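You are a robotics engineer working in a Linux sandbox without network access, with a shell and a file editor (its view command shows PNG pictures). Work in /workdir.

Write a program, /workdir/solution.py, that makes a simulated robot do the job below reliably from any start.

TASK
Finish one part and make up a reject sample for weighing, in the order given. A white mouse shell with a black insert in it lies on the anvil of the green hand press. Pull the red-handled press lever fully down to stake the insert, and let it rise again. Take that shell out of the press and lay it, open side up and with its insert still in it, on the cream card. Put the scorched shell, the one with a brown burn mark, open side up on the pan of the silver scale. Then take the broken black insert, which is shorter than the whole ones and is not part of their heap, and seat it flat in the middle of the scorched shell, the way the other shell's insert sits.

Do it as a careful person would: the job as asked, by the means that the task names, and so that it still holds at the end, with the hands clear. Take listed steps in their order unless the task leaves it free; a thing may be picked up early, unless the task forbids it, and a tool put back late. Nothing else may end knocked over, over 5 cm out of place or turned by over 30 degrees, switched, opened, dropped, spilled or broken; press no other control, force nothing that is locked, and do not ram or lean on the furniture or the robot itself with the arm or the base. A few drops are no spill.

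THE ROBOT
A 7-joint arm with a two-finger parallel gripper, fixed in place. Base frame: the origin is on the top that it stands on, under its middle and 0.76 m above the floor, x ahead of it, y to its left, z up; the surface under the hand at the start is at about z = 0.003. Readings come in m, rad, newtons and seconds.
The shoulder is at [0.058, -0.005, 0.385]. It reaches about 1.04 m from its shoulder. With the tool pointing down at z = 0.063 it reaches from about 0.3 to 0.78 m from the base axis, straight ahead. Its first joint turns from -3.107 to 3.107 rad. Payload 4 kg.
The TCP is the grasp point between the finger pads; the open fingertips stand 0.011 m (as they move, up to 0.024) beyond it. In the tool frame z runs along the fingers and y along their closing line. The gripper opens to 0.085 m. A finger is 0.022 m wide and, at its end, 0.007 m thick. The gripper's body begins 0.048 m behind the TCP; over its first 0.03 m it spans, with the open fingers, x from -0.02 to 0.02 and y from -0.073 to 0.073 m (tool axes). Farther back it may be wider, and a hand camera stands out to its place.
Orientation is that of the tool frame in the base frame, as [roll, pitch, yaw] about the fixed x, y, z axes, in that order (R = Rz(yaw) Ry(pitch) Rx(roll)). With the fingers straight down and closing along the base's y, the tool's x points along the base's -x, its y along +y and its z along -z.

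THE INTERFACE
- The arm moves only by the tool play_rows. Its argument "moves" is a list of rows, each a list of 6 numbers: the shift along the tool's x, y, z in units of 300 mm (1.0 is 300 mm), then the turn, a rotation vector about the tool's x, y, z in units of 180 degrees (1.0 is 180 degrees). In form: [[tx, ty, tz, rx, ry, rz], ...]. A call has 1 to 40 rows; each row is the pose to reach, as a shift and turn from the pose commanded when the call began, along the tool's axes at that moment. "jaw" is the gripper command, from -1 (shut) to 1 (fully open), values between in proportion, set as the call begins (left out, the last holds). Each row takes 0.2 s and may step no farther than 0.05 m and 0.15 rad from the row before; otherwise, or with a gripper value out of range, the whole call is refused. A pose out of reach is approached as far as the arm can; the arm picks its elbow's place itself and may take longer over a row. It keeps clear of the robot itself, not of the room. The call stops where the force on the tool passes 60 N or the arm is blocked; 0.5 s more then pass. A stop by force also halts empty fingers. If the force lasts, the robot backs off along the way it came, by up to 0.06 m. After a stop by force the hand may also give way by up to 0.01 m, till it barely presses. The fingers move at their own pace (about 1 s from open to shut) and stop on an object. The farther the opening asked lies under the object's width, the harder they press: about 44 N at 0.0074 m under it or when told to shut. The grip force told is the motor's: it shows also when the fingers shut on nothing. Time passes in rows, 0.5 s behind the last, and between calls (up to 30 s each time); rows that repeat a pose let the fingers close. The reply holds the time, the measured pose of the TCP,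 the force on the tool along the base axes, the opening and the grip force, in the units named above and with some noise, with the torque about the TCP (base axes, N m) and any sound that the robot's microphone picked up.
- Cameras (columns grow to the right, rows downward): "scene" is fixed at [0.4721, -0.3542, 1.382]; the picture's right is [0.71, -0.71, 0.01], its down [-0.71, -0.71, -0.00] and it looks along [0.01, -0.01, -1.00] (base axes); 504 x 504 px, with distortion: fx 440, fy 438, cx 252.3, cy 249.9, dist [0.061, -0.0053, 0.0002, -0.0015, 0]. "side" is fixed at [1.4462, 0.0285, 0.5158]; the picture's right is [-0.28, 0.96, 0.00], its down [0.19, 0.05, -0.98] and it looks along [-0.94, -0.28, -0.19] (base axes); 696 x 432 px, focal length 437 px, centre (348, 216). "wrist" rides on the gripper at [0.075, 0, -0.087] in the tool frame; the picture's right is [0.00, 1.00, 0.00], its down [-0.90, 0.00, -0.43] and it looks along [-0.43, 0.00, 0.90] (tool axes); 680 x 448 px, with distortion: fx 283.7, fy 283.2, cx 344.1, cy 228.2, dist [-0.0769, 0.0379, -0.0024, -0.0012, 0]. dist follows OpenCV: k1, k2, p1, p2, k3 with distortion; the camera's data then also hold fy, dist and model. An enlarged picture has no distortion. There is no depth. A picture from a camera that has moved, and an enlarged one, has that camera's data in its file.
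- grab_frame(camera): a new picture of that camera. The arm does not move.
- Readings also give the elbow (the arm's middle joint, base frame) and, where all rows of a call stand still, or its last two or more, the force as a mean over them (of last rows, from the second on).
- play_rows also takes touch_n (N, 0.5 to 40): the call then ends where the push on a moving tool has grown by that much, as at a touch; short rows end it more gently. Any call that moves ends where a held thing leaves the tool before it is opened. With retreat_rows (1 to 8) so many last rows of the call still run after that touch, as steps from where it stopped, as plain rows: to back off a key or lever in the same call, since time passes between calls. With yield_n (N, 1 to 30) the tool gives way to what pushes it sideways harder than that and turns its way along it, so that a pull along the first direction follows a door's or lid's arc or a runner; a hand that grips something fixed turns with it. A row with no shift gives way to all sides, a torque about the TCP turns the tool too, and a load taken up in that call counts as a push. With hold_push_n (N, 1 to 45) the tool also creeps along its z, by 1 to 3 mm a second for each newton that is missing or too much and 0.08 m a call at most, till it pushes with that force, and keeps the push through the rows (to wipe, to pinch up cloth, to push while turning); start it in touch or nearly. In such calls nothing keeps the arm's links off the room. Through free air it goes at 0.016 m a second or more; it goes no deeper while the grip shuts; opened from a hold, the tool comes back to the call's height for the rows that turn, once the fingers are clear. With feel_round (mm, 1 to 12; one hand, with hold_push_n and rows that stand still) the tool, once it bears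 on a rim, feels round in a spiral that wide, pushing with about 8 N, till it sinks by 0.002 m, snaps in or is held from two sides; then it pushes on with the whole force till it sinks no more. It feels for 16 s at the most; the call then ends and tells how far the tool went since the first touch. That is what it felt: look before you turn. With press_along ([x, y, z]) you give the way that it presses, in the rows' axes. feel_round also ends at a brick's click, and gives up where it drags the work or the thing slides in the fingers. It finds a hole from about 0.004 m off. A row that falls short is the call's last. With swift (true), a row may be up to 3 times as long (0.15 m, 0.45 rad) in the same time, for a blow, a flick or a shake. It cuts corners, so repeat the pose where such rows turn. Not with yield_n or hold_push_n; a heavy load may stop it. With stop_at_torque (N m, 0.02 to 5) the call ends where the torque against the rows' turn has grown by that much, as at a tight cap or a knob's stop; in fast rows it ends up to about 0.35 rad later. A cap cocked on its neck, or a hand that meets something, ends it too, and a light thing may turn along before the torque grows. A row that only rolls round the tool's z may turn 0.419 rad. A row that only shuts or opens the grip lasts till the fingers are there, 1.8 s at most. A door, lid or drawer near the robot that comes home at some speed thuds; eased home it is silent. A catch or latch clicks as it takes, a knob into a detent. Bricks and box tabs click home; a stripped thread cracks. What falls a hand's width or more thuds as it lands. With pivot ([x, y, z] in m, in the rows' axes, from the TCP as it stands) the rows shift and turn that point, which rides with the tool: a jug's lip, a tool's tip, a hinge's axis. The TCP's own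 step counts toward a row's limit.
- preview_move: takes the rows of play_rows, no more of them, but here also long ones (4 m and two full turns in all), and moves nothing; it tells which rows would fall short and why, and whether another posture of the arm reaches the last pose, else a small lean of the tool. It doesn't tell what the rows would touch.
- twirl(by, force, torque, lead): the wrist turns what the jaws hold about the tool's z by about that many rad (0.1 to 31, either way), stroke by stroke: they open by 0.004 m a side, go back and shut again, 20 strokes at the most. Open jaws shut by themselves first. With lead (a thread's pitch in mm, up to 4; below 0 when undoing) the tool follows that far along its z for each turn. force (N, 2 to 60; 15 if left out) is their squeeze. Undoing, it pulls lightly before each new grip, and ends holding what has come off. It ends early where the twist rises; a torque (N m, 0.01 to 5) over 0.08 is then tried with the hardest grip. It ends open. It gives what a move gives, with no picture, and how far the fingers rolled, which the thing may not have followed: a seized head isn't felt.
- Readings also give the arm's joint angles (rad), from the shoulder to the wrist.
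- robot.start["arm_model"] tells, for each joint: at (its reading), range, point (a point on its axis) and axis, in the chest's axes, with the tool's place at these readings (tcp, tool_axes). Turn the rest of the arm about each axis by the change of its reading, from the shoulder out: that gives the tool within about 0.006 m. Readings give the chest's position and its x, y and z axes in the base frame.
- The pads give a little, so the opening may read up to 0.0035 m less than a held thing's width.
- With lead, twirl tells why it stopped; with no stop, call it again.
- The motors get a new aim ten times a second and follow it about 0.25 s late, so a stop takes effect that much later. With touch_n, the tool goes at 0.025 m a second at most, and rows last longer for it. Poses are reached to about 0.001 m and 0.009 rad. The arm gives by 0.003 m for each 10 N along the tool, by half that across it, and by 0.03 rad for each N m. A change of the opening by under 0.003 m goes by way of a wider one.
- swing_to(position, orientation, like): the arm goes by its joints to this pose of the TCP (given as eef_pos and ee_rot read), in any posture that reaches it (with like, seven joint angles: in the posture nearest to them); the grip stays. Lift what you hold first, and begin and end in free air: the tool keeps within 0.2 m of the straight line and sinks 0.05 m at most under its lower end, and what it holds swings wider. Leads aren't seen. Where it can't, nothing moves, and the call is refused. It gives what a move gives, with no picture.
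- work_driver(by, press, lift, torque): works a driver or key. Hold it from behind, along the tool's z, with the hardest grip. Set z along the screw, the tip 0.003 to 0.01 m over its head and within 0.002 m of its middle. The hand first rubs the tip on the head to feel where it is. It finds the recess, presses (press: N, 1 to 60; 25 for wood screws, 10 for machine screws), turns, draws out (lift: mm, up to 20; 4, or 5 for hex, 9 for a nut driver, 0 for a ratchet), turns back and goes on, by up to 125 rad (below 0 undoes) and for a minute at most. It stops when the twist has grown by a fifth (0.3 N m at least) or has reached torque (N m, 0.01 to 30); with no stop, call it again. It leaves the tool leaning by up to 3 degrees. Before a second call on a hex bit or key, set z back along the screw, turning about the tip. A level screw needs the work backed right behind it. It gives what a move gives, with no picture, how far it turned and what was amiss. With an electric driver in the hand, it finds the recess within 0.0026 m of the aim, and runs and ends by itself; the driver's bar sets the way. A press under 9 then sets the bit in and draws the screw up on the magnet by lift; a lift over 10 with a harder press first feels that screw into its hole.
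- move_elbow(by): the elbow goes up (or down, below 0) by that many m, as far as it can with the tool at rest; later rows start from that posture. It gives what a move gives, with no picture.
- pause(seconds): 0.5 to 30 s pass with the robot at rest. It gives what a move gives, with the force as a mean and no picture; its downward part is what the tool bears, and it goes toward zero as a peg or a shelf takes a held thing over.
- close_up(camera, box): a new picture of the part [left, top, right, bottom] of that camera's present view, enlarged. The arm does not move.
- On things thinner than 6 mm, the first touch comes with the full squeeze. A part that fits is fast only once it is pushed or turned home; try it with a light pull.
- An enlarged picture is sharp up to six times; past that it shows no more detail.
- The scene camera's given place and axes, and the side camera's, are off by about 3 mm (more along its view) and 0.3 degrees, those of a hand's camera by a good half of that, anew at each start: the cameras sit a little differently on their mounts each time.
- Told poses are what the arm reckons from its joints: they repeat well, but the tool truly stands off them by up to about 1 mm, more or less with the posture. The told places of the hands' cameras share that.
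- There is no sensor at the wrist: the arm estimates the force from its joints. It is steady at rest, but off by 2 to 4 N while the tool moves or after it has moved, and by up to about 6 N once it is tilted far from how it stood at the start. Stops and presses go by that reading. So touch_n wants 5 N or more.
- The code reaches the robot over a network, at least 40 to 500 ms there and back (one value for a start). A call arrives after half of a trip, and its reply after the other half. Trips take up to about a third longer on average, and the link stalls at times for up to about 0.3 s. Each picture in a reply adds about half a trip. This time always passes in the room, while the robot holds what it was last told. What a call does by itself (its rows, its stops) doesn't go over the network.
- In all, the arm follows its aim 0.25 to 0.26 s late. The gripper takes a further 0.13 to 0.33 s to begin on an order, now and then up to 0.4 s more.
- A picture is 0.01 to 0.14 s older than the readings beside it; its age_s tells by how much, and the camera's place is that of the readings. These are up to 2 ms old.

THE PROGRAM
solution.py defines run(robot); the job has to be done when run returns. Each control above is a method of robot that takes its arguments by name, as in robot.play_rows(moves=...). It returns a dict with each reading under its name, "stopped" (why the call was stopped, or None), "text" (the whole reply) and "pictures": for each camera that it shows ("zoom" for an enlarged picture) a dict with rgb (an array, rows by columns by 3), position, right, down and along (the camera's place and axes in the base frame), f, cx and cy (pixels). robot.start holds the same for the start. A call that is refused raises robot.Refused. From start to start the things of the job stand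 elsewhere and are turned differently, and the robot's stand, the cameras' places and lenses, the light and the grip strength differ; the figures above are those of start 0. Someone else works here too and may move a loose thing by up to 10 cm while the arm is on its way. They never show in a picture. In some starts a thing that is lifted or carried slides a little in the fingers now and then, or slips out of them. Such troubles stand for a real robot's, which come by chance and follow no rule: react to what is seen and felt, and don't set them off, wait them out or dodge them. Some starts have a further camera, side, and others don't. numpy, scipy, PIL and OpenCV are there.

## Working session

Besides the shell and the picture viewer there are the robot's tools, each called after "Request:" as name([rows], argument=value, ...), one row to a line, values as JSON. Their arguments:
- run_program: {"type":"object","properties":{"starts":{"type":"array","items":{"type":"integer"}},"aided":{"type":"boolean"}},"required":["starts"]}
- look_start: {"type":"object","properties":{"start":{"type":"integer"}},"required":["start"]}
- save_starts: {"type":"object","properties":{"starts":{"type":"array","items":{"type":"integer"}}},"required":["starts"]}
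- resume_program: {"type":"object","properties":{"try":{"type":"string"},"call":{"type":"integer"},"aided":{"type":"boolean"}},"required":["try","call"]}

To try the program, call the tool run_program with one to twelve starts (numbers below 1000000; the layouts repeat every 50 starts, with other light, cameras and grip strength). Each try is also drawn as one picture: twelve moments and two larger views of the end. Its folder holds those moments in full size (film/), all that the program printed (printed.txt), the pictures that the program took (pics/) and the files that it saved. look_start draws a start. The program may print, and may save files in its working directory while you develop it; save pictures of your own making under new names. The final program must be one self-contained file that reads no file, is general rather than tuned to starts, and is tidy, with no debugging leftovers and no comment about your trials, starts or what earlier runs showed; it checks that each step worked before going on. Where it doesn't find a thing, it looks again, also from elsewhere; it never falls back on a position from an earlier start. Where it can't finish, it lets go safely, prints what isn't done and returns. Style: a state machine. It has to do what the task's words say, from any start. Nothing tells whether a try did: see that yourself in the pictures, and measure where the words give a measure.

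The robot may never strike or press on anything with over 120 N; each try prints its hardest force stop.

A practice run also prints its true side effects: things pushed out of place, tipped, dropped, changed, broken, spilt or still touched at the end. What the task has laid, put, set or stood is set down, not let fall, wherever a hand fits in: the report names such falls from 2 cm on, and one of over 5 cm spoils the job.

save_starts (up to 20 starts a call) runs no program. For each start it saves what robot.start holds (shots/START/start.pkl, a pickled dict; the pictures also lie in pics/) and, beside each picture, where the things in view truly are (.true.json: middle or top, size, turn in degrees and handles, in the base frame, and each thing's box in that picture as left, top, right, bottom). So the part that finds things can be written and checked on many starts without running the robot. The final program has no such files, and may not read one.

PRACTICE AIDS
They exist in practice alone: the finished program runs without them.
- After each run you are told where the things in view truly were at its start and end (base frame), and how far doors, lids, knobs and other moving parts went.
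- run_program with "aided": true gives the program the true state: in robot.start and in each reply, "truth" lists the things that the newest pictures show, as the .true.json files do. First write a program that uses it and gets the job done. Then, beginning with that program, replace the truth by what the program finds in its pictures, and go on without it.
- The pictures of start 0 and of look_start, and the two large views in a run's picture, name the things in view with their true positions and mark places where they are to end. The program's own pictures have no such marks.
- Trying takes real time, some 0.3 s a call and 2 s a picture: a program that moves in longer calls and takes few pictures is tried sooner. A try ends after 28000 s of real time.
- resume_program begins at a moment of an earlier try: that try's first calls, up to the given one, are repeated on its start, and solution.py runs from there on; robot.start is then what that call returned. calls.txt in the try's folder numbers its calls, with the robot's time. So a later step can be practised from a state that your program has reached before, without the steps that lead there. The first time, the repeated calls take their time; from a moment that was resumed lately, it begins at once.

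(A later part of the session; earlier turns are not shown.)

```bash
cd /workdir; cat runs/038_start11/log.txt | grep -v TRUE | cut -c1-260 | awk '$1>=186'
```

```text
 186      spot view27 BROKENp [[0.3501 <363.7 600.8 23.0 y-51.5 t0.0>]]
 186      spot view27 BROKENp [[0.3827 <362.9 540.1 23.0 y31.0 t0.0>]]
 186      spot view27 BROKENp [[0.3817 <345.3 548.1 23.0 y76.0 t0.0>]]
 186      spot view27 BROKENp [[0.3898 <406.7 559.2 23.0 y143.5 t0.0>]]
 186      spot view27 OVERTURNEDp [[0.3888 <346.1 556.4 23.0 y-126.5 t0.0>]]
 186      spot view27 OVERTURNEDp [[0.3607 <328.5 564.3 23.0 y-44.0 t0.0>]]
 186      spot view27 OVERTURNEDp [[0.4036 <363.7 600.8 23.0 y128.5 t0.0>]]
 186      spot view27 OVERTURNEDp [[0.3976 <336.0 557.1 23.0 y-156.5 t0.0>]]
 186    fit [view27] BROKENp <370.8 565.1 23.0 y-134.0 t0.0> 0.00156 -> [<370.7 561.9 23.0 y-144.8 t0.0> 0.05282]
 186    fit [view27] BROKENp <363.7 600.8 23.0 y-51.5 t0.0> 0.00156 -> [<360.3 598.8 23.0 y-59.5 t0.0> 0.2077]
 186    fit [view27] BROKENp <362.9 540.1 23.0 y31.0 t0.0> 0.00156 -> [<362.7 539.2 23.0 y24.2 t0.0> 0.2958]
 186    fit [view27] BROKENp <345.3 548.1 23.0 y76.0 t0.0> 0.00156 -> [<344.6 547.1 23.0 y80.2 t0.0> 0.338]
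 186    fit [view27] BROKENp <406.7 559.2 23.0 y143.5 t0.0> 0.00156 -> [<407.1 558.9 23.0 y143.6 t0.0> 0.1479]
 186    fit [view27] OVERTURNEDp <346.1 556.4 23.0 y-126.5 t0.0> 0.00156 -> [<344.3 557.9 23.0 y-122.5 t0.0> 0.2676]
 186    fit [view27] OVERTURNEDp <328.5 564.3 23.0 y-44.0 t0.0> 0.00156 -> [<323.4 560.5 23.0 y-51.1 t0.0> 0.3275]
 186    fit [view27] OVERTURNEDp <363.7 600.8 23.0 y128.5 t0.0> 0.00156 -> [<364.2 600.7 23.0 y128.4 t0.0> 0.1761]
 186    fit [view27] OVERTURNEDp <336.0 557.1 23.0 y-156.5 t0.0> 0.00156 -> [<337.1 553.6 23.0 y-166.7 t0.0> 0.2923]
 186 patch 75.25
 190    find_pins view28 <370.8 565.1 21.0 y-134.0 t0.0> -> <370.9 564.8 21.0 y-134.4 t0.0>
 190 == find_insert
 193      spot view30 WHOLEp [[0.4493 <332.5 580.4 21.0 y-37.5 t0.0>]]
 193      spot view30 WHOLEp [[0.4547 <332.2 581.1 21.0 y-37.5 t0.0>]]
 193    sightings view30 broken insert [0.2277, 0.7066, 0.021] 0.15 -> [(0.56 <325.2 589.6 21.0 y135.0 t0.0> BROKENp) (0.54 <335.6 579.2 21.0 y150.0 t0.0> OVERTURNEDp)]
 198      spot view31 WHOLEp [[0.3723 <350.2 523.4 21.0 y-15.0 t0.0>]]
 198      spot view31 WHOLEp [[0.3723 <349.6 523.9 21.0 y-15.0 t0.0>]]
 198    sightings view31 broken insert [0.2277, 0.4266, 0.021] 0.15 -> [(0.57 <339.5 526.7 21.0 y127.5 t0.0> BROKENp) (0.55 <339.5 526.7 21.0 y-45.0 t0.0> OVERTURNEDp)]
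 203    sightings view32 broken insert [-0.0523, 0.7066, 0.021] 0.15 -> []
 208    sightings view33 broken insert [0.5077, 0.7066, 0.021] 0.15 -> [(0.48 <444.0 735.2 0.0 y120.0 t0.0> BROKENg)]
 213    sightings view34 broken insert [-0.0523, 0.4266, 0.021] 0.15 -> []
 217    sightings view35 broken insert [0.5077, 0.4266, 0.021] 0.15 -> []
 222    sightings view36 broken insert [-0.0523, 0.9866, 0.021] 0.15 -> []
 226    sightings view37 broken insert [0.2277, 0.1466, 0.021] 0.15 -> [(0.50 <82.1 192.1 0.0 y97.5 t0.0> BROKENg) (0.49 <84.7 189.5 0.0 y172.5 t0.0> OVERTURNEDg)]
 232    sightings view38 broken insert [-0.3323, 0.7066, 0.021] 0.15 -> []
 236    sightings view39 broken insert [-0.0523, 0.1466, 0.021] 0.15 -> [(0.50 <82.9 192.1 0.0 y97.5 t0.0> BROKENg) (0.49 <6.2 244.1 0.0 y-45.0 t0.0> OVERTURNEDg) (0.48 <68.6 257.1 0.0 y60.0 t0.0> BROKENg) ..]
 242    sightings view40 broken insert [0.5077, 0.1466, 0.021] 0.15 -> []
 246    sightings view41 broken insert [-0.3323, 0.4266, 0.021] 0.15 -> []
 251    sightings view42 broken insert [0.7877, 0.4266, 0.021] 0.15 -> []
 256    sightings view43 broken insert [0.7877, 0.1466, 0.021] 0.15 -> []
 260    sightings view44 broken insert [0.2277, -0.1334, 0.021] 0.15 -> []
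 265    sightings view45 broken insert [0.5077, -0.1334, 0.021] 0.15 -> [(0.50 <477.8 -48.9 3.0 y-120.0 t0.0> BROKENd)]
 270    sightings view46 broken insert [0.7877, -0.1334, 0.021] 0.15 -> []
 280      swing <323.1 501.3 108.1 y57.2 t25.5> [0.79, 0.89, -0.49, 1.9, 1.72, 0.4, -1.66]
 283      spot view48 WHOLEp [[0.3419 <368.2 432.3 21.0 y-142.5 t0.0>]]
 283      spot view48 WHOLEp [[0.4134 <354.8 521.8 21.0 y7.5 t0.0>]]
 283      spot view48 WHOLEp [[0.4098 <326.5 548.8 21.0 y67.5 t0.0>]]
 283    sightings view48 broken insert [0.3395, 0.5267, 0.021] 0.13 -> [(0.54 <326.5 551.4 21.0 y-90.0 t0.0> OVERTURNEDp) (0.53 <373.3 443.5 21.0 y97.5 t0.0> BROKENp) (0.53 <362.9 520.2 21.0 y-30.0 t0.0> BROKENp)]
 283    fit [view48] OVERTURNEDp <326.5 551.4 21.0 y-90.0 t0.0> 0.00156 -> [<326.0 549.4 21.0 y-87.0 t0.0> 0.4261]
 283    fit [view48] BROKENp <373.3 443.5 21.0 y97.5 t0.0> 0.00156 -> [<373.7 445.8 21.0 y98.3 t0.0> 0.2289]
 283    fit [view48] BROKENp <362.9 520.2 21.0 y-30.0 t0.0> 0.00156 -> [<357.6 521.9 21.0 y-5.3 t0.0> 0.5]
 288      swing <310.6 563.2 108.1 y61.1 t25.5> [0.85, 0.96, -0.53, 1.72, 1.48, 0.43, -1.37]
 291      spot view50 WHOLEp [[0.3557 <372.7 504.2 21.0 y-22.5 t0.0>]]
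 291      spot view50 WHOLEp [[0.4047 <330.4 536.3 21.0 y-75.0 t0.0>]]
 291    sightings view50 broken insert [0.3252, 0.5896, 0.021] 0.13 -> [(0.55 <327.8 548.0 21.0 y-90.0 t0.0> OVERTURNEDp) (0.52 <360.3 501.2 21.0 y-142.5 t0.0> BROKENp) (0.52 <221.2 592.2 0.0 y-75.0 t0.0> OVERTURNEDg) ..]
 291    fit [view50] OVERTURNEDp <327.8 548.0 21.0 y-90.0 t0.0> 0.00156 -> [<325.8 547.8 21.0 y-84.9 t0.0> 0.412]
 291    fit [view50] BROKENp <360.3 501.2 21.0 y-142.5 t0.0> 0.00156 -> [<358.8 501.6 21.0 y-147.1 t0.0> 0.2289]
 291    fit [view50] OVERTURNEDg <221.2 592.2 0.0 y-75.0 t0.0> 0.00156 -> [<221.5 594.6 0.0 y-65.2 t0.0> 0.2042]
 291    fit [view50] BROKENg <221.2 593.5 0.0 y97.5 t0.0> 0.00156 -> [<224.3 593.1 0.0 y70.6 t0.0> 0.1444]
 298 !! swing refused <-251.0 285.3 560.0 y131.3 t10.0> [1.49, 0.56, -0.44, 1.48, 0.79, 1.01, -0.78]
 306      swing <-251.0 285.3 560.0 y131.3 t10.0> [2.58, 0.14, 0.22, 1.22, -0.02, 1.61, -0.08]
 309      spot view52 WHOLEp [[0.4472 <327.9 550.6 21.0 y67.5 t0.0>]]
 309    sightings view52 broken insert [0.2277, 0.7066, 0.021] 0.15 -> [(0.50 <329.1 559.7 21.0 y-52.5 t0.0> OVERTURNEDp)]
 314      spot view53 WHOLEp [[0.4418 <328.4 550.7 21.0 y67.5 t0.0>]]
 314      spot view53 WHOLEp [[0.458 <327.9 551.4 21.0 y67.5 t0.0>]]
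 314      spot view53 WHOLEp [[0.3828 <356.4 529.3 21.0 y-135.0 t0.0>]]
 314    sightings view53 broken insert [0.2277, 0.4266, 0.021] 0.15 -> [(0.77 <157.5 554.0 0.0 y7.5 t0.0> BROKENg) (0.68 <158.8 554.0 3.0 y7.5 t0.0> BROKENd) (0.65 <147.1 554.0 0.0 y-7.5 t0.0> OVERTURNEDg) ..]
 314 !! swing refused <149.2 525.0 87.1 y74.1 t25.5> [2.58, 0.14, 0.22, 1.22, -0.02, 1.61, -0.08]
 314 !! swing refused <149.2 525.0 87.1 y74.1 t25.5> [2.58, 0.14, 0.22, 1.22, -0.02, 1.61, -0.08]
 314 !! swing refused <149.2 525.0 87.1 y74.1 t25.5> [2.58, 0.14, 0.22, 1.22, -0.02, 1.61, -0.08]
 314 !! swing refused <149.2 525.0 87.1 y74.1 t25.5> [2.58, 0.14, 0.22, 1.22, -0.02, 1.61, -0.08]
 314 !! swing refused <149.2 525.0 87.1 y74.1 t25.5> [2.58, 0.14, 0.22, 1.22, -0.02, 1.61, -0.08]
 314 !! swing refused <150.5 525.0 90.1 y74.0 t25.5> [2.58, 0.14, 0.22, 1.22, -0.02, 1.61, -0.08]
 314 !! swing refused <150.5 525.0 90.1 y74.0 t25.5> [2.58, 0.14, 0.22, 1.22, -0.02, 1.61, -0.08]
 314 !! swing refused <150.5 525.0 90.1 y74.0 t25.5> [2.58, 0.14, 0.22, 1.22, -0.02, 1.61, -0.08]
 314 !! swing refused <150.5 525.0 90.1 y74.0 t25.5> [2.58, 0.14, 0.22, 1.22, -0.02, 1.61, -0.08]
 314 !! swing refused <150.5 525.0 90.1 y74.0 t25.5> [2.58, 0.14, 0.22, 1.22, -0.02, 1.61, -0.08]
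 324    sightings view55 broken insert [0.2277, 0.7066, 0.021] 0.15 -> []
 328    sightings view56 broken insert [0.2277, 0.4266, 0.021] 0.15 -> [(0.69 <152.3 551.4 0.0 y7.5 t0.0> BROKENg) (0.55 <152.3 551.4 0.0 y-172.5 t0.0> OVERTURNEDg) (0.55 <149.7 550.1 3.0 y7.5 t0.0> BROKENd) ..]
 328 !! swing refused <144.2 522.3 87.1 y74.6 t25.5> [2.58, 0.14, 0.22, 1.22, -0.02, 1.61, -0.08]
 328 !! swing refused <144.2 522.3 87.1 y74.6 t25.5> [2.58, 0.14, 0.22, 1.22, -0.02, 1.61, -0.08]
 328 !! swing refused <144.2 522.3 87.1 y74.6 t25.5> [2.58, 0.14, 0.22, 1.22, -0.02, 1.61, -0.08]
 328 !! swing refused <144.2 522.3 87.1 y74.6 t25.5> [2.58, 0.14, 0.22, 1.22, -0.02, 1.61, -0.08]
 328 !! swing refused <144.2 522.3 87.1 y74.6 t25.5> [2.58, 0.14, 0.22, 1.22, -0.02, 1.61, -0.08]
 328 !! swing refused <144.2 522.3 87.1 y74.6 t25.5> [2.58, 0.14, 0.22, 1.22, -0.02, 1.61, -0.08]
 328 !! swing refused <144.2 522.3 87.1 y74.6 t25.5> [2.58, 0.14, 0.22, 1.22, -0.02, 1.61, -0.08]
 328 !! swing refused <144.2 522.3 87.1 y74.6 t25.5> [2.58, 0.14, 0.22, 1.22, -0.02, 1.61, -0.08]
 328 !! swing refused <144.2 522.3 87.1 y74.6 t25.5> [2.58, 0.14, 0.22, 1.22, -0.02, 1.61, -0.08]
 328 !! swing refused <144.2 522.3 87.1 y74.6 t25.5> [2.58, 0.14, 0.22, 1.22, -0.02, 1.61, -0.08]
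 328 !! swing refused <29.8 378.8 560.0 y85.5 t10.0> [2.58, 0.14, 0.22, 1.22, -0.02, 1.61, -0.08]
 328 !! swing refused <29.8 378.8 560.0 y85.5 t10.0> [2.58, 0.14, 0.22, 1.22, -0.02, 1.61, -0.08]
 328 !! swing refused <29.8 378.8 560.0 y85.5 t10.0> [2.58, 0.14, 0.22, 1.22, -0.02, 1.61, -0.08]
 328 !! swing refused <29.8 378.8 560.0 y85.5 t10.0> [2.58, 0.14, 0.22, 1.22, -0.02, 1.61, -0.08]
 328 !! swing refused <29.8 378.8 560.0 y85.5 t10.0> [2.58, 0.14, 0.22, 1.22, -0.02, 1.61, -0.08]
 328 !! swing refused <315.3 212.1 560.0 y33.9 t10.0> [2.58, 0.14, 0.22, 1.22, -0.02, 1.61, -0.08]
 328 !! swing refused <315.3 212.1 560.0 y33.9 t10.0> [2.58, 0.14, 0.22, 1.22, -0.02, 1.61, -0.08]
 328 !! swing refused <315.3 212.1 560.0 y33.9 t10.0> [2.58, 0.14, 0.22, 1.22, -0.02, 1.61, -0.08]
 328 !! swing refused <315.3 212.1 560.0 y33.9 t10.0> [2.58, 0.14, 0.22, 1.22, -0.02, 1.61, -0.08]
 328 !! swing refused <315.3 212.1 560.0 y33.9 t10.0> [2.58, 0.14, 0.22, 1.22, -0.02, 1.61, -0.08]
 328 !! swing refused <371.8 -78.4 560.0 y-11.9 t10.0> [2.58, 0.14, 0.22, 1.22, -0.02, 1.61, -0.08]
 328 !! swing refused <371.8 -78.4 560.0 y-11.9 t10.0> [2.58, 0.14, 0.22, 1.22, -0.02, 1.61, -0.08]
 328 !! swing refused <371.8 -78.4 560.0 y-11.9 t10.0> [2.58, 0.14, 0.22, 1.22, -0.02, 1.61, -0.08]
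 328 !! swing refused <371.8 -78.4 560.0 y-11.9 t10.0> [2.58, 0.14, 0.22, 1.22, -0.02, 1.61, -0.08]
 328 !! swing refused <371.8 -78.4 560.0 y-11.9 t10.0> [2.58, 0.14, 0.22, 1.22, -0.02, 1.61, -0.08]
 328 !! find_insert: the broken insert is not to be found
 328 == stand_clear
 340      move 1 <-250.9 285.8 560.7 y131.3 t9.9> at <-251.0 285.8 560.4 y131.4 t9.8> op 0.0851 0.1 F [-0.1 -0.5 0.9]  
 342      move 1 <-244.1 278.1 619.7 y131.3 t9.9> at <-243.4 277.1 619.4 y131.4 t9.9> op 0.0851 0 F [-0.8 0.1 1]  
 343      move 1 <-240.4 274.0 649.2 y131.4 t9.9> at <-240.7 273.6 647.9 y131.3 t9.8> op 0.0851 0 F [-0.3 0.2 1.7]  
 343 == check_insert
 351      swing <360.4 554.1 94.0 y45.6 t0.0> [1.04, 1.09, -0.08, 1.09, 0.08, 0.97, -0.32]
 352      spot view57 BURN_MARK [[0.753 <373.0 566.9 21.0 y-134.4 t0.0>]]
 352    still_there scorched shell <370.9 564.8 21.0 y-134.4 t0.0> -> True
 356      move 1 <318.4 511.3 94.0 y45.6 t0.0> at <317.6 511.1 93.5 y45.6 t0.4> op 0.0851 0.1 F [-1.5 0.4 2.5]  
 357      spot view59 BROKENp [[0.3326 <364.1 600.6 23.0 y-51.9 t0.0>]]
 357      spot view59 BROKENp [[0.378 <361.0 541.7 23.0 y38.1 t0.0>]]
 357      spot view59 BROKENp [[0.3766 <360.0 542.6 23.0 y45.6 t0.0>]]
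 357      spot view59 BROKENp [[0.4088 <406.8 558.7 23.0 y143.1 t0.0>]]
 357      spot view59 OVERTURNEDp [[0.3957 <345.2 557.2 23.0 y-119.4 t0.0>]]
 357      spot view59 OVERTURNEDp [[0.341 <405.9 557.8 23.0 y-44.4 t0.0>]]
 357      spot view59 OVERTURNEDp [[0.3929 <364.1 600.6 23.0 y128.1 t0.0>]]
 357      spot view59 OVERTURNEDp [[0.3947 <370.4 523.4 23.0 y-164.4 t0.0>]]
 357    fit [view59] BROKENp <370.9 564.8 23.0 y-134.4 t0.0> 0.00156 -> [<367.7 562.5 23.0 y-135.3 t0.0> 0.05282]
 357    fit [view59] BROKENp <364.1 600.6 23.0 y-51.9 t0.0> 0.00156 -> [<360.2 598.6 23.0 y-59.4 t0.0> 0.1937]
 357    fit [view59] BROKENp <361.0 541.7 23.0 y38.1 t0.0> 0.00156 -> [<362.2 539.2 23.0 y24.9 t0.0> 0.2535]
 357    fit [view59] BROKENp <360.0 542.6 23.0 y45.6 t0.0> 0.00156 -> [<358.7 545.7 23.0 y45.6 t0.0> 0.3099]
 357    fit [view59] BROKENp <406.8 558.7 23.0 y143.1 t0.0> 0.00156 -> [<407.0 558.7 23.0 y143.9 t0.0> 0.1479]
 357    fit [view59] OVERTURNEDp <345.2 557.2 23.0 y-119.4 t0.0> 0.00156 -> [<344.0 557.8 23.0 y-122.5 t0.0> 0.2606]
 357    fit [view59] OVERTURNEDp <405.9 557.8 23.0 y-44.4 t0.0> 0.00156 -> [<404.8 554.6 23.0 y-34.6 t0.0> 0.1725]
 357    fit [view59] OVERTURNEDp <364.1 600.6 23.0 y128.1 t0.0> 0.00156 -> [<364.2 600.5 23.0 y128.3 t0.0> 0.1479]
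 357    fit [view59] OVERTURNEDp <370.4 523.4 23.0 y-164.4 t0.0> 0.00156 -> [<368.4 524.9 23.0 y-160.0 t0.0> 0.3451]
 357 patch 90.25
 360    find_pins view60 <370.9 564.8 21.0 y-134.4 t0.0> -> <370.6 564.7 21.0 y-134.4 t0.0>
 360 == find_insert
 363      spot view62 WHOLEp [[0.447 <330.3 581.3 21.0 y-37.5 t0.0>]]
 363      spot view62 WHOLEp [[0.4482 <329.5 580.1 21.0 y-45.0 t0.0>]]
 363    sightings view62 broken insert [0.2277, 0.7066, 0.021] 0.15 -> [(0.57 <323.9 589.6 21.0 y135.0 t0.0> BROKENp) (0.54 <322.6 589.6 21.0 y-60.0 t0.0> OVERTURNEDp)]
 368      spot view63 WHOLEp [[0.3758 <343.9 525.2 21.0 y-22.5 t0.0>]]
 368      spot view63 WHOLEp [[0.3772 <344.6 525.2 21.0 y-22.5 t0.0>]]
 368    sightings view63 broken insert [0.2277, 0.4266, 0.021] 0.15 -> [(0.58 <339.5 526.7 21.0 y127.5 t0.0> BROKENp) (0.58 <338.2 528.0 21.0 y-45.0 t0.0> OVERTURNEDp)]
 372    sightings view64 broken insert [-0.0523, 0.7066, 0.021] 0.15 -> []
 377    sightings view65 broken insert [0.5077, 0.7066, 0.021] 0.15 -> [(0.49 <442.7 733.9 0.0 y127.5 t0.0> BROKENg)]
 381    sightings view66 broken insert [-0.0523, 0.4266, 0.021] 0.15 -> []
 386    sightings view67 broken insert [0.5077, 0.4266, 0.021] 0.15 -> []
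 390    sightings view68 broken insert [-0.0523, 0.9866, 0.021] 0.15 -> []
 394    sightings view69 broken insert [0.2277, 0.1466, 0.021] 0.15 -> [(0.50 <82.1 192.1 0.0 y97.5 t0.0> BROKENg) (0.49 <84.7 189.5 0.0 y180.0 t0.0> OVERTURNEDg)]
 399    sightings view70 broken insert [-0.3323, 0.7066, 0.021] 0.15 -> []
 403    sightings view71 broken insert [-0.0523, 0.1466, 0.021] 0.15 -> [(0.50 <82.9 192.1 0.0 y97.5 t0.0> BROKENg) (0.49 <6.2 242.8 0.0 y-45.0 t0.0> OVERTURNEDg) (0.48 <84.2 189.5 0.0 y172.5 t0.0> OVERTURNEDg) ..]
 408    sightings view72 broken insert [0.5077, 0.1466, 0.021] 0.15 -> [(0.48 <466.1 232.4 3.0 y-127.5 t0.0> BROKENd)]
 413    sightings view73 broken insert [-0.3323, 0.4266, 0.021] 0.15 -> []
 417    sightings view74 broken insert [0.7877, 0.4266, 0.021] 0.15 -> []
 421    sightings view75 broken insert [0.7877, 0.1466, 0.021] 0.15 -> []
 426    sightings view76 broken insert [0.2277, -0.1334, 0.021] 0.15 -> []
 430    sightings view77 broken insert [0.5077, -0.1334, 0.021] 0.15 -> [(0.50 <477.8 -48.9 3.0 y-120.0 t0.0> BROKENd)]
 434    sightings view78 broken insert [0.7877, -0.1334, 0.021] 0.15 -> []
 444      swing <323.1 501.3 108.1 y57.2 t25.5> [0.78, 0.89, -0.5, 1.89, 1.71, 0.39, -1.66]
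 447      spot view80 WHOLEp [[0.3398 <368.4 432.3 21.0 y-142.5 t0.0>]]
 447      spot view80 WHOLEp [[0.4126 <354.8 521.8 21.0 y7.5 t0.0>]]
 447      spot view80 WHOLEp [[0.4143 <326.5 550.1 21.0 y67.5 t0.0>]]
 447    sightings view80 broken insert [0.3395, 0.5267, 0.021] 0.13 -> [(0.55 <326.5 551.4 21.0 y-90.0 t0.0> OVERTURNEDp) (0.53 <373.3 444.8 21.0 y97.5 t0.0> BROKENp) (0.52 <362.9 520.2 21.0 y-30.0 t0.0> BROKENp)]
 447    fit [view80] OVERTURNEDp <326.5 551.4 21.0 y-90.0 t0.0> 0.00156 -> [<325.9 549.3 21.0 y-86.6 t0.0> 0.4437]
 447    fit [view80] BROKENp <373.3 444.8 21.0 y97.5 t0.0> 0.00156 -> [<373.0 445.6 21.0 y98.1 t0.0> 0.2535]
 447    fit [view80] BROKENp <362.9 520.2 21.0 y-30.0 t0.0> 0.00156 -> [<357.6 521.8 21.0 y-6.4 t0.0> 0.507]
 451      swing <321.9 502.6 108.1 y57.4 t25.5> [0.78, 0.89, -0.5, 1.89, 1.72, 0.39, -1.66]
 454      spot view82 WHOLEp [[0.4179 <354.8 521.8 21.0 y7.5 t0.0>]]
 454      spot view82 WHOLEp [[0.3437 <373.5 433.2 21.0 y90.0 t0.0>]]
 454      spot view82 WHOLEp [[0.4087 <326.5 550.1 21.0 y67.5 t0.0>]]
 454    sightings view82 broken insert [0.3382, 0.528, 0.021] 0.13 -> [(0.55 <326.5 551.4 21.0 y-90.0 t0.0> OVERTURNEDp) (0.53 <362.9 520.2 21.0 y-30.0 t0.0> BROKENp) (0.52 <372.0 444.8 21.0 y97.5 t0.0> BROKENp)]
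 454    fit [view82] OVERTURNEDp <326.5 551.4 21.0 y-90.0 t0.0> 0.00156 -> [<325.9 549.4 21.0 y-86.5 t0.0> 0.4331]
 454    fit [view82] BROKENp <362.9 520.2 21.0 y-30.0 t0.0> 0.00156 -> [<357.4 521.6 21.0 y-6.3 t0.0> 0.5176]
 454    fit [view82] BROKENp <372.0 444.8 21.0 y97.5 t0.0> 0.00156 -> [<372.3 445.8 21.0 y98.6 t0.0> 0.2183]
 460 !! swing refused <-251.0 285.3 560.0 y131.3 t10.0> [1.47, 0.53, -0.42, 1.55, 0.9, 1.0, -0.92]
 471      swing <-251.0 285.3 560.0 y131.3 t10.0> [2.59, 0.14, 0.22, 1.23, -0.02, 1.6, -0.08]
 473      spot view84 WHOLEp [[0.4481 <327.9 550.6 21.0 y67.5 t0.0>]]
 473    sightings view84 broken insert [0.2277, 0.7066, 0.021] 0.15 -> [(0.51 <329.1 559.7 21.0 y-52.5 t0.0> OVERTURNEDp)]
 478      spot view85 WHOLEp [[0.4602 <328.0 551.4 21.0 y67.5 t0.0>]]
 478      spot view85 WHOLEp [[0.4614 <327.9 551.4 21.0 y67.5 t0.0>]]
 478      spot view85 WHOLEp [[0.38 <356.4 529.3 21.0 y-135.0 t0.0>]]
 478    sightings view85 broken insert [0.2277, 0.4266, 0.021] 0.15 -> [(0.77 <157.5 554.0 0.0 y7.5 t0.0> BROKENg) (0.67 <158.8 554.0 3.0 y7.5 t0.0> BROKENd) (0.65 <147.1 554.0 0.0 y-7.5 t0.0> OVERTURNEDg) ..]
 478 !! swing refused <149.2 525.0 87.1 y74.1 t25.5> [2.59, 0.14, 0.22, 1.23, -0.02, 1.6, -0.08]
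 478 !! swing refused <149.2 525.0 87.1 y74.1 t25.5> [2.59, 0.14, 0.22, 1.23, -0.02, 1.6, -0.08]
 478 !! swing refused <149.2 525.0 87.1 y74.1 t25.5> [2.59, 0.14, 0.22, 1.23, -0.02, 1.6, -0.08]
 478 !! swing refused <149.2 525.0 87.1 y74.1 t25.5> [2.59, 0.14, 0.22, 1.23, -0.02, 1.6, -0.08]
 478 !! swing refused <149.2 525.0 87.1 y74.1 t25.5> [2.59, 0.14, 0.22, 1.23, -0.02, 1.6, -0.08]
 478 !! swing refused <150.5 525.0 90.1 y74.0 t25.5> [2.59, 0.14, 0.22, 1.23, -0.02, 1.6, -0.08]
 478 !! swing refused <150.5 525.0 90.1 y74.0 t25.5> [2.59, 0.14, 0.22, 1.23, -0.02, 1.6, -0.08]
 478 !! swing refused <150.5 525.0 90.1 y74.0 t25.5> [2.59, 0.14, 0.22, 1.23, -0.02, 1.6, -0.08]
 478 !! swing refused <150.5 525.0 90.1 y74.0 t25.5> [2.59, 0.14, 0.22, 1.23, -0.02, 1.6, -0.08]
 478 !! swing refused <150.5 525.0 90.1 y74.0 t25.5> [2.59, 0.14, 0.22, 1.23, -0.02, 1.6, -0.08]
 487    sightings view87 broken insert [0.2277, 0.7066, 0.021] 0.15 -> []
 492    sightings view88 broken insert [0.2277, 0.4266, 0.021] 0.15 -> [(0.70 <152.3 551.4 0.0 y7.5 t0.0> BROKENg) (0.55 <149.7 550.1 3.0 y7.5 t0.0> BROKENd) (0.55 <152.3 551.4 0.0 y-172.5 t0.0> OVERTURNEDg) ..]
 492 !! swing refused <144.2 522.3 87.1 y74.6 t25.5> [2.59, 0.14, 0.22, 1.23, -0.02, 1.6, -0.08]
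 492 !! swing refused <144.2 522.3 87.1 y74.6 t25.5> [2.59, 0.14, 0.22, 1.23, -0.02, 1.6, -0.08]
 492 !! swing refused <144.2 522.3 87.1 y74.6 t25.5> [2.59, 0.14, 0.22, 1.23, -0.02, 1.6, -0.08]
 492 !! swing refused <144.2 522.3 87.1 y74.6 t25.5> [2.59, 0.14, 0.22, 1.23, -0.02, 1.6, -0.08]
 492 !! swing refused <144.2 522.3 87.1 y74.6 t25.5> [2.59, 0.14, 0.22, 1.23, -0.02, 1.6, -0.08]
 492 !! swing refused <141.8 521.0 90.1 y74.8 t25.5> [2.59, 0.14, 0.22, 1.23, -0.02, 1.6, -0.08]
 492 !! swing refused <141.8 521.0 90.1 y74.8 t25.5> [2.59, 0.14, 0.22, 1.23, -0.02, 1.6, -0.08]
 492 !! swing refused <141.8 521.0 90.1 y74.8 t25.5> [2.59, 0.14, 0.22, 1.23, -0.02, 1.6, -0.08]
 492 !! swing refused <141.8 521.0 90.1 y74.8 t25.5> [2.59, 0.14, 0.22, 1.23, -0.02, 1.6, -0.08]
 492 !! swing refused <141.8 521.0 90.1 y74.8 t25.5> [2.59, 0.14, 0.22, 1.23, -0.02, 1.6, -0.08]
 492 !! swing refused <29.8 378.8 560.0 y85.5 t10.0> [2.59, 0.14, 0.22, 1.23, -0.02, 1.6, -0.08]
 492 !! swing refused <29.8 378.8 560.0 y85.5 t10.0> [2.59, 0.14, 0.22, 1.23, -0.02, 1.6, -0.08]
 492 !! swing refused <29.8 378.8 560.0 y85.5 t10.0> [2.59, 0.14, 0.22, 1.23, -0.02, 1.6, -0.08]
 492 !! swing refused <29.8 378.8 560.0 y85.5 t10.0> [2.59, 0.14, 0.22, 1.23, -0.02, 1.6, -0.08]
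 492 !! swing refused <29.8 378.8 560.0 y85.5 t10.0> [2.59, 0.14, 0.22, 1.23, -0.02, 1.6, -0.08]
 492 !! swing refused <315.3 212.1 560.0 y33.9 t10.0> [2.59, 0.14, 0.22, 1.23, -0.02, 1.6, -0.08]
 492 !! swing refused <315.3 212.1 560.0 y33.9 t10.0> [2.59, 0.14, 0.22, 1.23, -0.02, 1.6, -0.08]
 492 !! swing refused <315.3 212.1 560.0 y33.9 t10.0> [2.59, 0.14, 0.22, 1.23, -0.02, 1.6, -0.08]
 492 !! swing refused <315.3 212.1 560.0 y33.9 t10.0> [2.59, 0.14, 0.22, 1.23, -0.02, 1.6, -0.08]
 492 !! swing refused <315.3 212.1 560.0 y33.9 t10.0> [2.59, 0.14, 0.22, 1.23, -0.02, 1.6, -0.08]
 492 !! swing refused <371.8 -78.4 560.0 y-11.9 t10.0> [2.59, 0.14, 0.22, 1.23, -0.02, 1.6, -0.08]
 492 !! swing refused <371.8 -78.4 560.0 y-11.9 t10.0> [2.59, 0.14, 0.22, 1.23, -0.02, 1.6, -0.08]
 492 !! swing refused <371.8 -78.4 560.0 y-11.9 t10.0> [2.59, 0.14, 0.22, 1.23, -0.02, 1.6, -0.08]
 492 !! swing refused <371.8 -78.4 560.0 y-11.9 t10.0> [2.59, 0.14, 0.22, 1.23, -0.02, 1.6, -0.08]
 492 !! swing refused <371.8 -78.4 560.0 y-11.9 t10.0> [2.59, 0.14, 0.22, 1.23, -0.02, 1.6, -0.08]
 492 !! find_insert: the broken insert is not to be found
 492 == stand_clear
 503      move 1 <-250.8 285.2 560.4 y131.1 t10.0> at <-250.9 285.2 560.3 y131.1 t10.0> op 0.0851 0.1 F [-0.8 0.3 1.9]  
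 505      move 1 <-243.8 277.5 619.5 y131.1 t10.0> at <-244.0 277.0 619.2 y131.2 t10.0> op 0.0851 0 F [-1.2 0.7 0.8]  
 506      move 1 <-240.4 273.5 648.9 y131.1 t10.0> at <-240.6 274.0 648.3 y131.2 t10.1> op 0.0851 0 F [0 0.2 1.1]  
 506 == stand_clear
 507      move 1 <-240.4 273.6 648.7 y131.2 t10.0> at <-240.3 273.7 648.5 y131.3 t10.0> op 0.0851 0 F [0.3 0.3 0.5]  
 509      move 1 <-233.5 265.8 707.7 y131.2 t10.0> at <-235.4 268.5 683.6 y131.2 t10.5> op 0.0851 0.1 F [-0.6 1.2 0.9]  
 510      move 1 <-231.7 264.5 713.1 y131.2 t10.5> at <-235.6 268.0 684.7 y131.2 t10.9> op 0.0851 0 F [0.4 -0.8 1]  
 510 !! Not done: seating the broken insert, the last check
 510 mount [76.924, -0.6829, -86.609]
```

```bash
cd /workdir; cat src/a_core.py; cat dev/hooks.py
```

```text
"""Stakes a mouse shell in the hand press, lays it on the card, and makes up a reject sample on the scale."""
import collections
import contextlib
import itertools
import operator

import cv2
import numpy as np
from scipy import ndimage, optimize
from scipy.spatial.transform import Rotation

UP = np.array([0.0, 0.0, 1.0])
deg = np.radians


class Trouble(Exception):
    """A step went wrong; a fresh look and another try may mend it."""


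class OutOfReach(Trouble):
    """The arm can't get to a place."""


# ---------------------------------------------------------------- geometry

def unit(v):
    return np.asarray(v, float) / np.linalg.norm(v)


def level(heading):
    return np.array([np.cos(heading), np.sin(heading), 0.0])


def bearing(v):
    return float(np.arctan2(v[1], v[0]))


def wrap(angle):
    return (angle + np.pi) % (2 * np.pi) - np.pi


def turn(rotvec):
    return cv2.Rodrigues(np.asarray(rotvec, float))[0]


def turn_between(R0, R1):
    """The rotation vector, in the axes of R0, that leads from R0 to R1."""
    return Rotation.from_matrix(R0.T @ R1).as_rotvec()


def apart(a, b):
    """The level distance between two points."""
    return float(np.hypot(a[0] - b[0], a[1] - b[1]))


class Pose:
    """A place and axes; calling it maps points from its own frame to the outer one."""

    def __init__(self, p, R):
        self.p, self.R = np.array(p, float), R

    @classmethod
    def flat(cls, p, yaw):
        return cls(p, turn(UP * yaw))

    @classmethod
    def pointing(cls, p, heading, pitch, roll=0.0):
        """A tool that points along a heading and dips by pitch; without roll its camera is on top."""
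        z = np.cos(pitch) * level(heading) - np.sin(pitch) * UP
        x = np.sin(pitch) * level(heading) + np.cos(pitch) * UP
        return cls(p, np.column_stack([x, np.cross(z, x), z]) @ turn(UP * roll))

    @property
    def yaw(self):
        return bearing(self.R[:, 0])

    def __call__(self, points):
        return np.asarray(points, float) @ self.R.T + self.p

    def __matmul__(self, inner):
        return Pose(self(inner.p), self.R @ inner.R)

    def inverse(self):
        return Pose(-self.p @ self.R, self.R.T)

    def shifted(self, v):
        return Pose(self.p + v, self.R)

    def raised(self, height):
        return self.shifted(UP * height)

    def backed(self, distance):
        return self.shifted(-self.R[:, 2] * distance)

    def blend(self, other, share):
        return Pose(self.p + (other.p - self.p) * share, self.R @ turn(turn_between(self.R, other.R) * share))


def in_steps(start, poses, step, swivel):
    """The way from start through poses, cut into steps of at most that length and turn."""
    way = []
    for pose in poses:
        count = int(max(1, np.ceil(np.linalg.norm(pose.p - start.p) / step),
                        np.ceil(np.linalg.norm(turn_between(start.R, pose.R)) / swivel)))
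        way += [start.blend(pose, k / count) for k in range(1, count + 1)]
        start = pose
    return way


def balls(a, b, radius, count):
    """A rod from a to b as rows of (x, y, z, radius)."""
    return np.column_stack([np.linspace(a, b, count), np.full(count, radius)])


# ---------------------------------------------------------------- the arm

SHOULDER = np.array([0.058, -0.005, 0.385])
FULL_OPENING, HALF_FINGER = 0.085, 0.011
CAMERA_AT = np.array([0.075, 0.0, -0.087])
CAMERA_LOOKS = unit([-0.43, 0.0, 0.90])
HAND_BALLS = np.vstack([balls([0, 0, -0.14], [0, 0, -0.09], 0.045, 2), balls([0, -0.05, -0.05], [0, 0.05, -0.05], 0.025, 3),
                        balls([0, -0.045, 0], [0, 0.045, 0], 0.018, 3), [[0.07, 0, -0.115, 0.035]]])


def tip_reach(opening):
    """How far the fingertips stand beyond the TCP; they swing on links as they shut."""
    return np.sqrt(0.0575 ** 2 - (opening / 2 - 0.0055) ** 2) - 0.033


class Linkage:
    """The arm's kinematics, and the room that its links keep from a list of balls."""

    def __init__(self, start):
        model, chest = start['arm_model'], np.array(start['chest position'])
        self.at = np.array(model['at'])
        self.low, self.high = np.array(model['range']).T
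        self.points = np.array(model['point']) + chest
        self.axes = np.array([unit(axis) for axis in model['axis']])
        self.tool = Pose(np.array(model['tcp']) + chest, Rotation.from_matrix(np.array(model['tool_axes']).T).as_matrix())
        self.obstacles = np.array([[0.0, 0.0, -9.0, 0.0]])

    def forward(self, q):
        """The tool's pose, and a point on each joint's axis with that axis."""
        chain, points, axes = Pose(np.zeros(3), np.eye(3)), [], []
        for point, axis, angle in zip(self.points, self.axes, q - self.at):
            points.append(chain(point))
            axes.append(chain.R @ axis)
            R = turn(axis * angle)
            chain = chain @ Pose(point - R @ point, R)
        return chain @ self.tool, np.array(points), np.array(axes)

    def solve(self, pose, q, rounds=60):
        """Joint angles near q that reach the pose, or None."""
        low, high = self.low + 0.03, self.high - 0.03
        q = np.clip(q, low, high)
        for _ in range(rounds):
            tool, points, axes = self.forward(q)
            miss = np.r_[pose.p - tool.p, 0.3 * cv2.Rodrigues(pose.R @ tool.R.T)[0].ravel()]
            if np.linalg.norm(miss) < 5e-4:
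                return q
            J = np.vstack([np.cross(axes, tool.p - points).T, 0.3 * axes.T])
            for _ in range(3):
                dq = J.T @ np.linalg.solve(J @ J.T + 1e-4 * np.eye(6), miss)
                pinned = ((q >= high) & (dq > 0)) | ((q <= low) & (dq < 0))
                if not pinned.any():
                    break
                J[:, pinned] = 0
            q = np.clip(q + dq * min(1.0, 0.4 / max(1e-9, np.abs(dq).max())), low, high)
        return None

    def room(self, q, with_hand):
        """The least gap to the obstacles, and the height of the lowest moving part."""
        tool, points, _ = self.forward(q)
        body = [balls(points[1], points[3], 0.06, 6)[2:], balls(points[3], points[5], 0.055, 6),
                balls(points[5], points[6], 0.055, 4)]
        if with_hand:
            body.append(np.column_stack([tool(HAND_BALLS[:, :3]), HAND_BALLS[:, 3]]))
        body = np.vstack(body)
        gaps = np.linalg.norm(body[:, None, :3] - self.obstacles[:, :3], axis=2) - body[:, 3:] - self.obstacles[:, 3]
        return gaps.min(), (body[:, 2] - body[:, 3]).min()

    def strain(self, q, way, with_hand):
        """How awkward it is to follow the way from the angles q; infinite where it can't be done."""
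        worst = 0.0
        for pose in way:
            before, q = q, self.solve(pose, q, 25)
            if q is None:
                return np.inf
            gap, lowest = self.room(q, False)
            if with_hand:
                gap = self.room(q, True)[0]
            jump = np.abs(q - before).max()
            if gap < 0.012 or lowest < 0.06 or jump > 0.7:
                return np.inf
            spare = np.minimum(q - self.low, self.high - q)
            worst = max(worst, 30 * max(0, 0.06 - gap) + 4 * np.maximum(0, 0.3 - spare).sum() + 3 * max(0, jump - 0.25)
                        + 2 * max(0, 0.35 - abs(q[5])) + 0.5 * q[2] ** 2)
        return worst

    def postures(self, pose):
        """Elbow-up joint angles that reach the pose."""
        found = []
        wrist = pose.backed(0.31).p - self.points[1]
        for lean, twist, bend in itertools.product((0.0, 0.6, -0.6), (1.2, -1.2), (1.0, -1.0)):
            q = np.array([bearing(wrist) + 0.6 * lean, 0.7, lean, 1.6, twist, bend, 0.0])
            roll = turn_between(self.forward(q)[0].R, pose.R)[2]
            q[6] = -roll
            q = self.solve(pose, q)
            if q is not None and q[1] > -0.3 and abs(q[2]) < 1.3 and all(np.abs(q - k).max() > 0.25 for k in found):
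                found.append(q)
        return found

    def swing_is_clear(self, q0, q1):
        rooms = np.array([self.room(q, True) for q in np.linspace(q0, q1, 3 + int(np.abs(q1 - q0).max() / 0.08))])
        return bool(np.all(rooms >= np.minimum([0.04, 0.09], np.minimum(rooms[0], rooms[-1]) - 0.006)))

    def swing_route(self, q0, q1):
        """Postures that lead from q0 to q1 clear of the obstacles and the table, or None."""
        def lifted(q, by):
            return np.clip(q - by * np.array([0, 1, 0, -0.4, 0, 0, 0]), self.low + 0.1, self.high - 0.1)

        routes = [[]] + [[lifted((q0 + q1) / 2, by)] for by in (0.3, 0.6)]
        routes += [[lifted(q0, a), lifted(q1, b)] for a, b in ((0.3, 0.3), (0.6, 0.3), (0.3, 0.6), (0.7, 0.7), (1.0, 1.0))]
        for route in routes:
            stops = [q0] + route + [q1]
            if all(self.swing_is_clear(a, b) for a, b in zip(stops, stops[1:])):
                return [q for a, b in zip(stops, stops[1:]) for q in self.halved(a, b)]
        return None

    def halved(self, q0, q1):
        """The swing cut into parts over which the tool keeps near its chord."""
        track = np.array([self.forward(q)[0].p for q in np.linspace(q0, q1, 9)])
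        stray = np.linalg.norm(track - np.linspace(track[0], track[-1], 9), axis=1).max()
        if stray < 0.12 and track[:, 2].min() > min(track[0, 2], track[-1, 2]) - 0.03:
            return [q1]
        return self.halved(q0, (q0 + q1) / 2) + self.halved((q0 + q1) / 2, q1)


class Arm:
    """Moves the robot and keeps its latest readings."""

    def __init__(self, robot):
        self.robot = robot
        self.linkage = Linkage(robot.start)
        self.now = robot.start
        self.aim = self.pose

    @property
    def pose(self):
        return Pose(self.now['eef_pos'], Rotation.from_euler('xyz', self.now['ee_rot']).as_matrix())

    @property
    def q(self):
        return np.array(self.now['joint angles'])

    @property
    def opening(self):
        return self.now['opening']

    def move(self, *poses, step=0.04, swivel=0.12, rest=0, opening=None, trust=0.3, **options):
        """Goes through the poses; returns why the arm stopped short, or None."""
        way = in_steps(self.aim, poses, step, swivel) + [poses[-1]] * rest
        if opening is not None:
            options['jaw'] = float(np.clip(2 * opening / FULL_OPENING - 1, -1, 1))
        for first in range(0, len(way), 40):
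            part, back = way[first:first + 40], self.aim.inverse()
            rows = [[*(back(pose.p) / 0.3).tolist(), *(turn_between(self.aim.R, pose.R) / np.pi).tolist()] for pose in part]
            self.now = self.robot.play_rows(moves=rows, **options)
            stop = self.now['stopped']
            if stop or 'hold_push_n' in options or np.linalg.norm(self.pose.p - part[-1].p) > 0.006:
                self.aim = self.pose
                if stop and 'left the tool' in stop:
                    raise Trouble('it slipped out of the fingers')
                return stop or 'fell short'
            # Rows count from the commanded pose, round which the readings scatter.
            self.aim = part[-1].blend(self.pose, trust)
        return None

    def go(self, *poses, **options):
        """A move through free air."""
        stop = self.move(*poses, **options)
        if stop:
            raise Trouble('the arm did not get through: ' + stop)

    def touch(self, pose, step=0.002, force=5):
        """Creeps toward the pose; returns whether the hand met something on the way."""
        return self.move(pose, step=step, touch_n=force) is not None

    def come_down_on(self, pose):
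        """Reaches the pose closely. The joints stick, but alike on like moves, so a miss is aimed off."""
        for _ in range(4):
            self.go(pose.raised(0.005), pose, step=0.0016, trust=0)
            if apart(self.pose.p, pose.p) < 0.00025:
                return
            self.aim = self.aim.shifted((self.pose.p - pose.p) * [1, 1, 0.5])

    def grip(self, opening):
        self.move(self.aim, rest=3, opening=opening)

    def settle(self):
        self.now = self.robot.pause(seconds=0.5)

    def swing(self, pose, q):
        """Goes by the joints to the pose, in the posture q; returns whether the robot found a way there."""
        route = self.linkage.swing_route(self.q, q)
        for goal, like in zip([self.linkage.forward(k)[0] for k in route[:-1]] + [pose], route):
            try:
                self.now = self.robot.swing_to(position=goal.p.tolist(), like=like.tolist(),
                                               orientation=Rotation.from_matrix(goal.R).as_euler('xyz').tolist())
            except self.robot.Refused:
                return False
            self.aim = self.pose
            if self.now['stopped']:
                raise Trouble('the swing was stopped: ' + self.now['stopped'])
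        return True

    def easiest(self, choices, with_hand, barred):
        """The poses of the easiest of the (cost, poses) choices, and a posture to begin them in that isn't barred."""
        best, least = None, np.inf
        for cost, poses in sorted(choices, key=operator.itemgetter(0)):
            if cost >= least:
                break
            way = in_steps(poses[0], poses, 0.05, 0.15)
            for q in self.linkage.postures(poses[0]):
                total = cost + 0.04 * np.abs(q - self.q).sum()
                if total < least and all(np.abs(q - other).max() > 0.25 for other in barred):
                    total += self.linkage.strain(q, way, with_hand)
                    if total < least and self.linkage.swing_route(self.q, q):
                        best, least = (poses, q), total
        if best is None:
            raise OutOfReach('out of reach')
        return best

    def prepare(self, choices, with_hand=True):
        """Of the (cost, poses) choices, takes the easiest and swings to its first pose; returns its poses."""
        barred = []
        while len(barred) < 5:
            poses, q = self.easiest(choices, with_hand, barred)
            if self.swing(poses[0], q):
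                return poses
            barred.append(q)
        raise OutOfReach('no way for the arm')


import builtins, functools, traceback, pickle
_log=open('log.txt','w',buffering=1)
def _s(x):
    if isinstance(x,Pose): return '<%.1f %.1f %.1f y%.1f t%.1f>'%(*(x.p*1000),np.degrees(x.yaw),np.degrees(np.arccos(min(1,abs(x.R[2,2])))))
    if isinstance(x,Sighting): return '(%.2f %s %s)'%(x.likeness,_s(x.pose),_name(x.shape))
    if isinstance(x,Kind): return x.name
    if isinstance(x,Shape): return _name(x)
    if isinstance(x,View): return 'view%s'%getattr(x,'n','')
    if isinstance(x,(float,np.floating)): return '%.4g'%x
    if isinstance(x,np.ndarray): return str(np.round(x,4).tolist()) if x.size<8 else 'arr'
    if isinstance(x,(list,tuple)): return '['+' '.join(map(_s,x[:3]))+(' ..]' if len(x)>3 else ']')
    return str(x)
def _name(s):
    for k,v in list(globals().items()):
        if isinstance(v,dict) and k.isupper():
            for g,w in v.items():
                if w is s: return k+{GREEN:'g',PALE:'p',DARK:'d'}.get(g,'')
    return next((k for k,v in globals().items() if v is s),'?')
_J=[]
def DBG(*a): builtins.print('%4.0f'%(_J[0].arm.now['time_s'] if _J else 0),*map(_s,a),file=_log)
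_P=[]
def print(*a):
    DBG('!!',*a); builtins.print('%.0f'%_J[0].arm.now['time_s'],*[str(x)[:70] for x in a]); _P.append(str(a))
    if _P[-4:]==[_P[-1]]*4 or (_P[-2:]==[_P[-1]]*2 and 'to be found' in _P[-1]): globals()['MOST_TRIES']=0
def _trace(owner,name,args=True):
    f=getattr(owner,name) if owner else globals()[name]
    @functools.wraps(f)
    def g(*a,**k):
        if not args: DBG('==',name)
        r=f(*a,**k)
        if args: DBG('  ',name,*[x for x in a if not isinstance(x,(Job,Arm,Eyes))][:4],'->',r)
        return r
    setattr(owner,name,g) if owner else globals().__setitem__(name,g)
for _n in ('fit','find_press','find_pins'): _trace(None,_n)
for _n in ('sightings','handle_offset','card_shows','still_there'): _trace(Job,_n)
for _n in [n for n in vars(Job) if n in ('survey','stake','review') or n.startswith(('check_','lay_','weigh_','seat_','turn_','drag_','fetch_','tip_','stand_','find_'))]: _trace(Job,_n,False)
_move=Arm.move
def _m(s,*p,**k):
    try: r=_move(s,*p,**k); return r
    finally: DBG('     move',len(p),p[-1],'at',s.pose,'op',s.opening,s.now['grip_force'],'F',s.now['force'],(s.now['stopped'] or '')[:50],[x for x in s.now['text'].split('\n') if 'heard' in x or 'sound' in x] or '')
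Arm.move=_m
_swing=Arm.swing
def _w(s,p,q): r=_swing(s,p,q); DBG('     swing' if r else '!! swing refused',p,np.round(s.q,2)); return r
Arm.swing=_w
_place=Eyes.place; _N=[0]
def _p(s,c,v):
    v=_place(s,c,v)
    if v is not s.cameras[c]:
        v.n=_N[0]; _N[0]+=1
        pickle.dump(dict(jpg=cv2.imencode('.jpg',v.rgb[...,::-1],[1,97])[1],eye=(v.eye.p,v.eye.R),focal=v.focal,centre=v.centre,lens=v.lens,tool=(s.arm.pose.p,s.arm.pose.R)),open('v%03d.pkl'%v.n,'wb'))
    return v
Eyes.place=_p
_vi=View.__init__
def _v(s,p): _vi(s,p); s.rgb=p['rgb']
View.__init__=_v
_spot=spot
def spot(v,shape,near,reach,*a,**k):
    r=_spot(v,shape,near,reach,*a,**k)
    if 'count' not in k and shape not in (WHOLE[GREEN],WHOLE[DARK]): DBG('     spot',v,shape,r)
    return r
class _R:
    def __init__(s,r): s._r=r
    def __getattr__(s,n):
        f=getattr(s._r,n)
        if n not in ('grab_frame','close_up'): return f
        def g(**k):
            r=f(**k)
            for t in r.get('truth') or []:
                if t['name']=='broken button insert':
                    P=Pose.flat(t['centre'],deg(t['yaw'])); P.p=P([0.0063,0,0]); DBG('        TRUE insert',P,t.get('tilt',0),'tool',_J[0].arm.pose.inverse()@P)
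                if t['name'] in ('mouse shell','scorched mouse shell') and (t.get('tilt',0)>2 or _P) and t.get('tilt',0)!=177: DBG('        TRUE tilted',t['name'],t['centre'],t['yaw'],t.get('tilt',0))
                if t['name']=='mouse shell seat': DBG('        TRUE seat',Pose.flat(t['top'],deg(t['yaw'])))
            return r
        return g

def run(robot):
    robot=_R(robot)
    if RESUME:
        import re
        now=robot.pause(seconds=0.5)
        robot.start=pickle.load(open('/workdir/shots/%s/start.pkl'%RESUME.split('start')[1],'rb'))
    j=Job(robot); _J.append(j)
    if RESUME:
        j.arm.now=now; j.arm.aim=j.arm.pose
        L=open('/workdir/runs/%s/log.txt'%RESUME).read()
        def P(t):
            x=[float(k) for k in re.findall(r'-?\d+\.?\d*',t)]; return Pose.flat(np.array(x[:3])/1000,deg(x[3]))
        j.eyes.mount=Pose(np.array(eval(re.search(r'mount (\[.*\])',L)[1]))/1000,j.eyes.mount.R)
        j.set_press(P(re.search(r'find_press.*(<.*>)',L)[1])); j.staked=True
        j.scale=P(re.search(r'fit.*SCALE.*\[(<.*>)',L)[1]); j.card=P(re.search(r'fit.*CARD.*\[(<.*>)',L)[1])
        j.part=P(re.findall(r'fit.*WHOLEp.*\[(<.*>)',L)[-1]).raised(-FLOOR)
        j.places={THE_SCALE.name:j.scale.p,THE_SHELL.name:j.scale.p,THE_PART.name:j.card.p}
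        j.survey=j.check_shell
    if DROPS and isinstance(DROPS[0],dict):
        n=next((n for n in DROPS[0] if np.allclose(pickle.load(open('/workdir/shots/%d/start.pkl'%n,'rb'))['pictures']['scene']['position'],robot.start['pictures']['scene']['position'])),None)
        D=DROPS[0].get(n,[]); DROPS[:]=D
        if D and all(d[0]!='i' for d in D):
            def check_insert(): return None
            j.check_insert=check_insert
    if DROPS: _drops(j); globals()['MOST_TRIES']=16+2*len(DROPS)
    j.run(); DBG('mount',j.eyes.mount.p*1000)
def _drops(j):
    """dev only: lets the load fall to practise the recoveries. (kind, distance from its goal in mm[, height of its foot, dx, dyaw])"""
    todo=list(DROPS); move=Arm.move; state=[None]
    for n in ('seat_insert','weigh_shell','lay_part','lay_aside','turn_over','fetch_insert','drag_insert','tip_out'):
        def w(f,n):
            def g(): state[0]=n; return f()
            g.__name__=n; return g
        setattr(j,n,w(getattr(j,n),n))
    def m(s,*p,**k):
        if todo and j.load and state[0]=={'i':'seat_insert','s':'weigh_shell','p':'lay_part'}[todo[0][0]] and 'touch_n' not in k:
            kind,d,*more=todo[0]; hold=j.load.hold; goal={'i':j.shell,'s':j.scale,'p':j.card}[kind]
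            way=in_steps(s.aim,p,0.002,0.1); n=next((n for n,q in enumerate(way) if apart((q@hold.inverse()).p,goal.p)<=d/1000+0.0015),None)
            if n is not None:
                todo.pop(0); move(s,*way[:n+1][::-1][::6][::-1])
                if more:
                    z,dx,dyaw=more; q=way[n]@hold.inverse()
                    move(s,Pose([*(q.p+goal.R[:,0]*dx/1000)[:2],z/1000],turn(UP*deg(dyaw))@q.R)@hold)
                move(s,s.aim,rest=3,opening=s.opening+(0.006 if kind=='i' else 0.012)); s.settle(); raise Trouble('TEST DROP %s %s %s'%(kind,d,more))
        return move(s,*p,**k)
    Arm.move=m

_loc=Job.likely_places
def _lp(s,kind):
    t0=s.arm.now['time_s']
    for p in _loc(s,kind):
        if s.arm.now['time_s']-t0>200: DBG('!! long search'); globals()['MOST_TRIES']=0; return
        yield p
Job.likely_places=_lp
```

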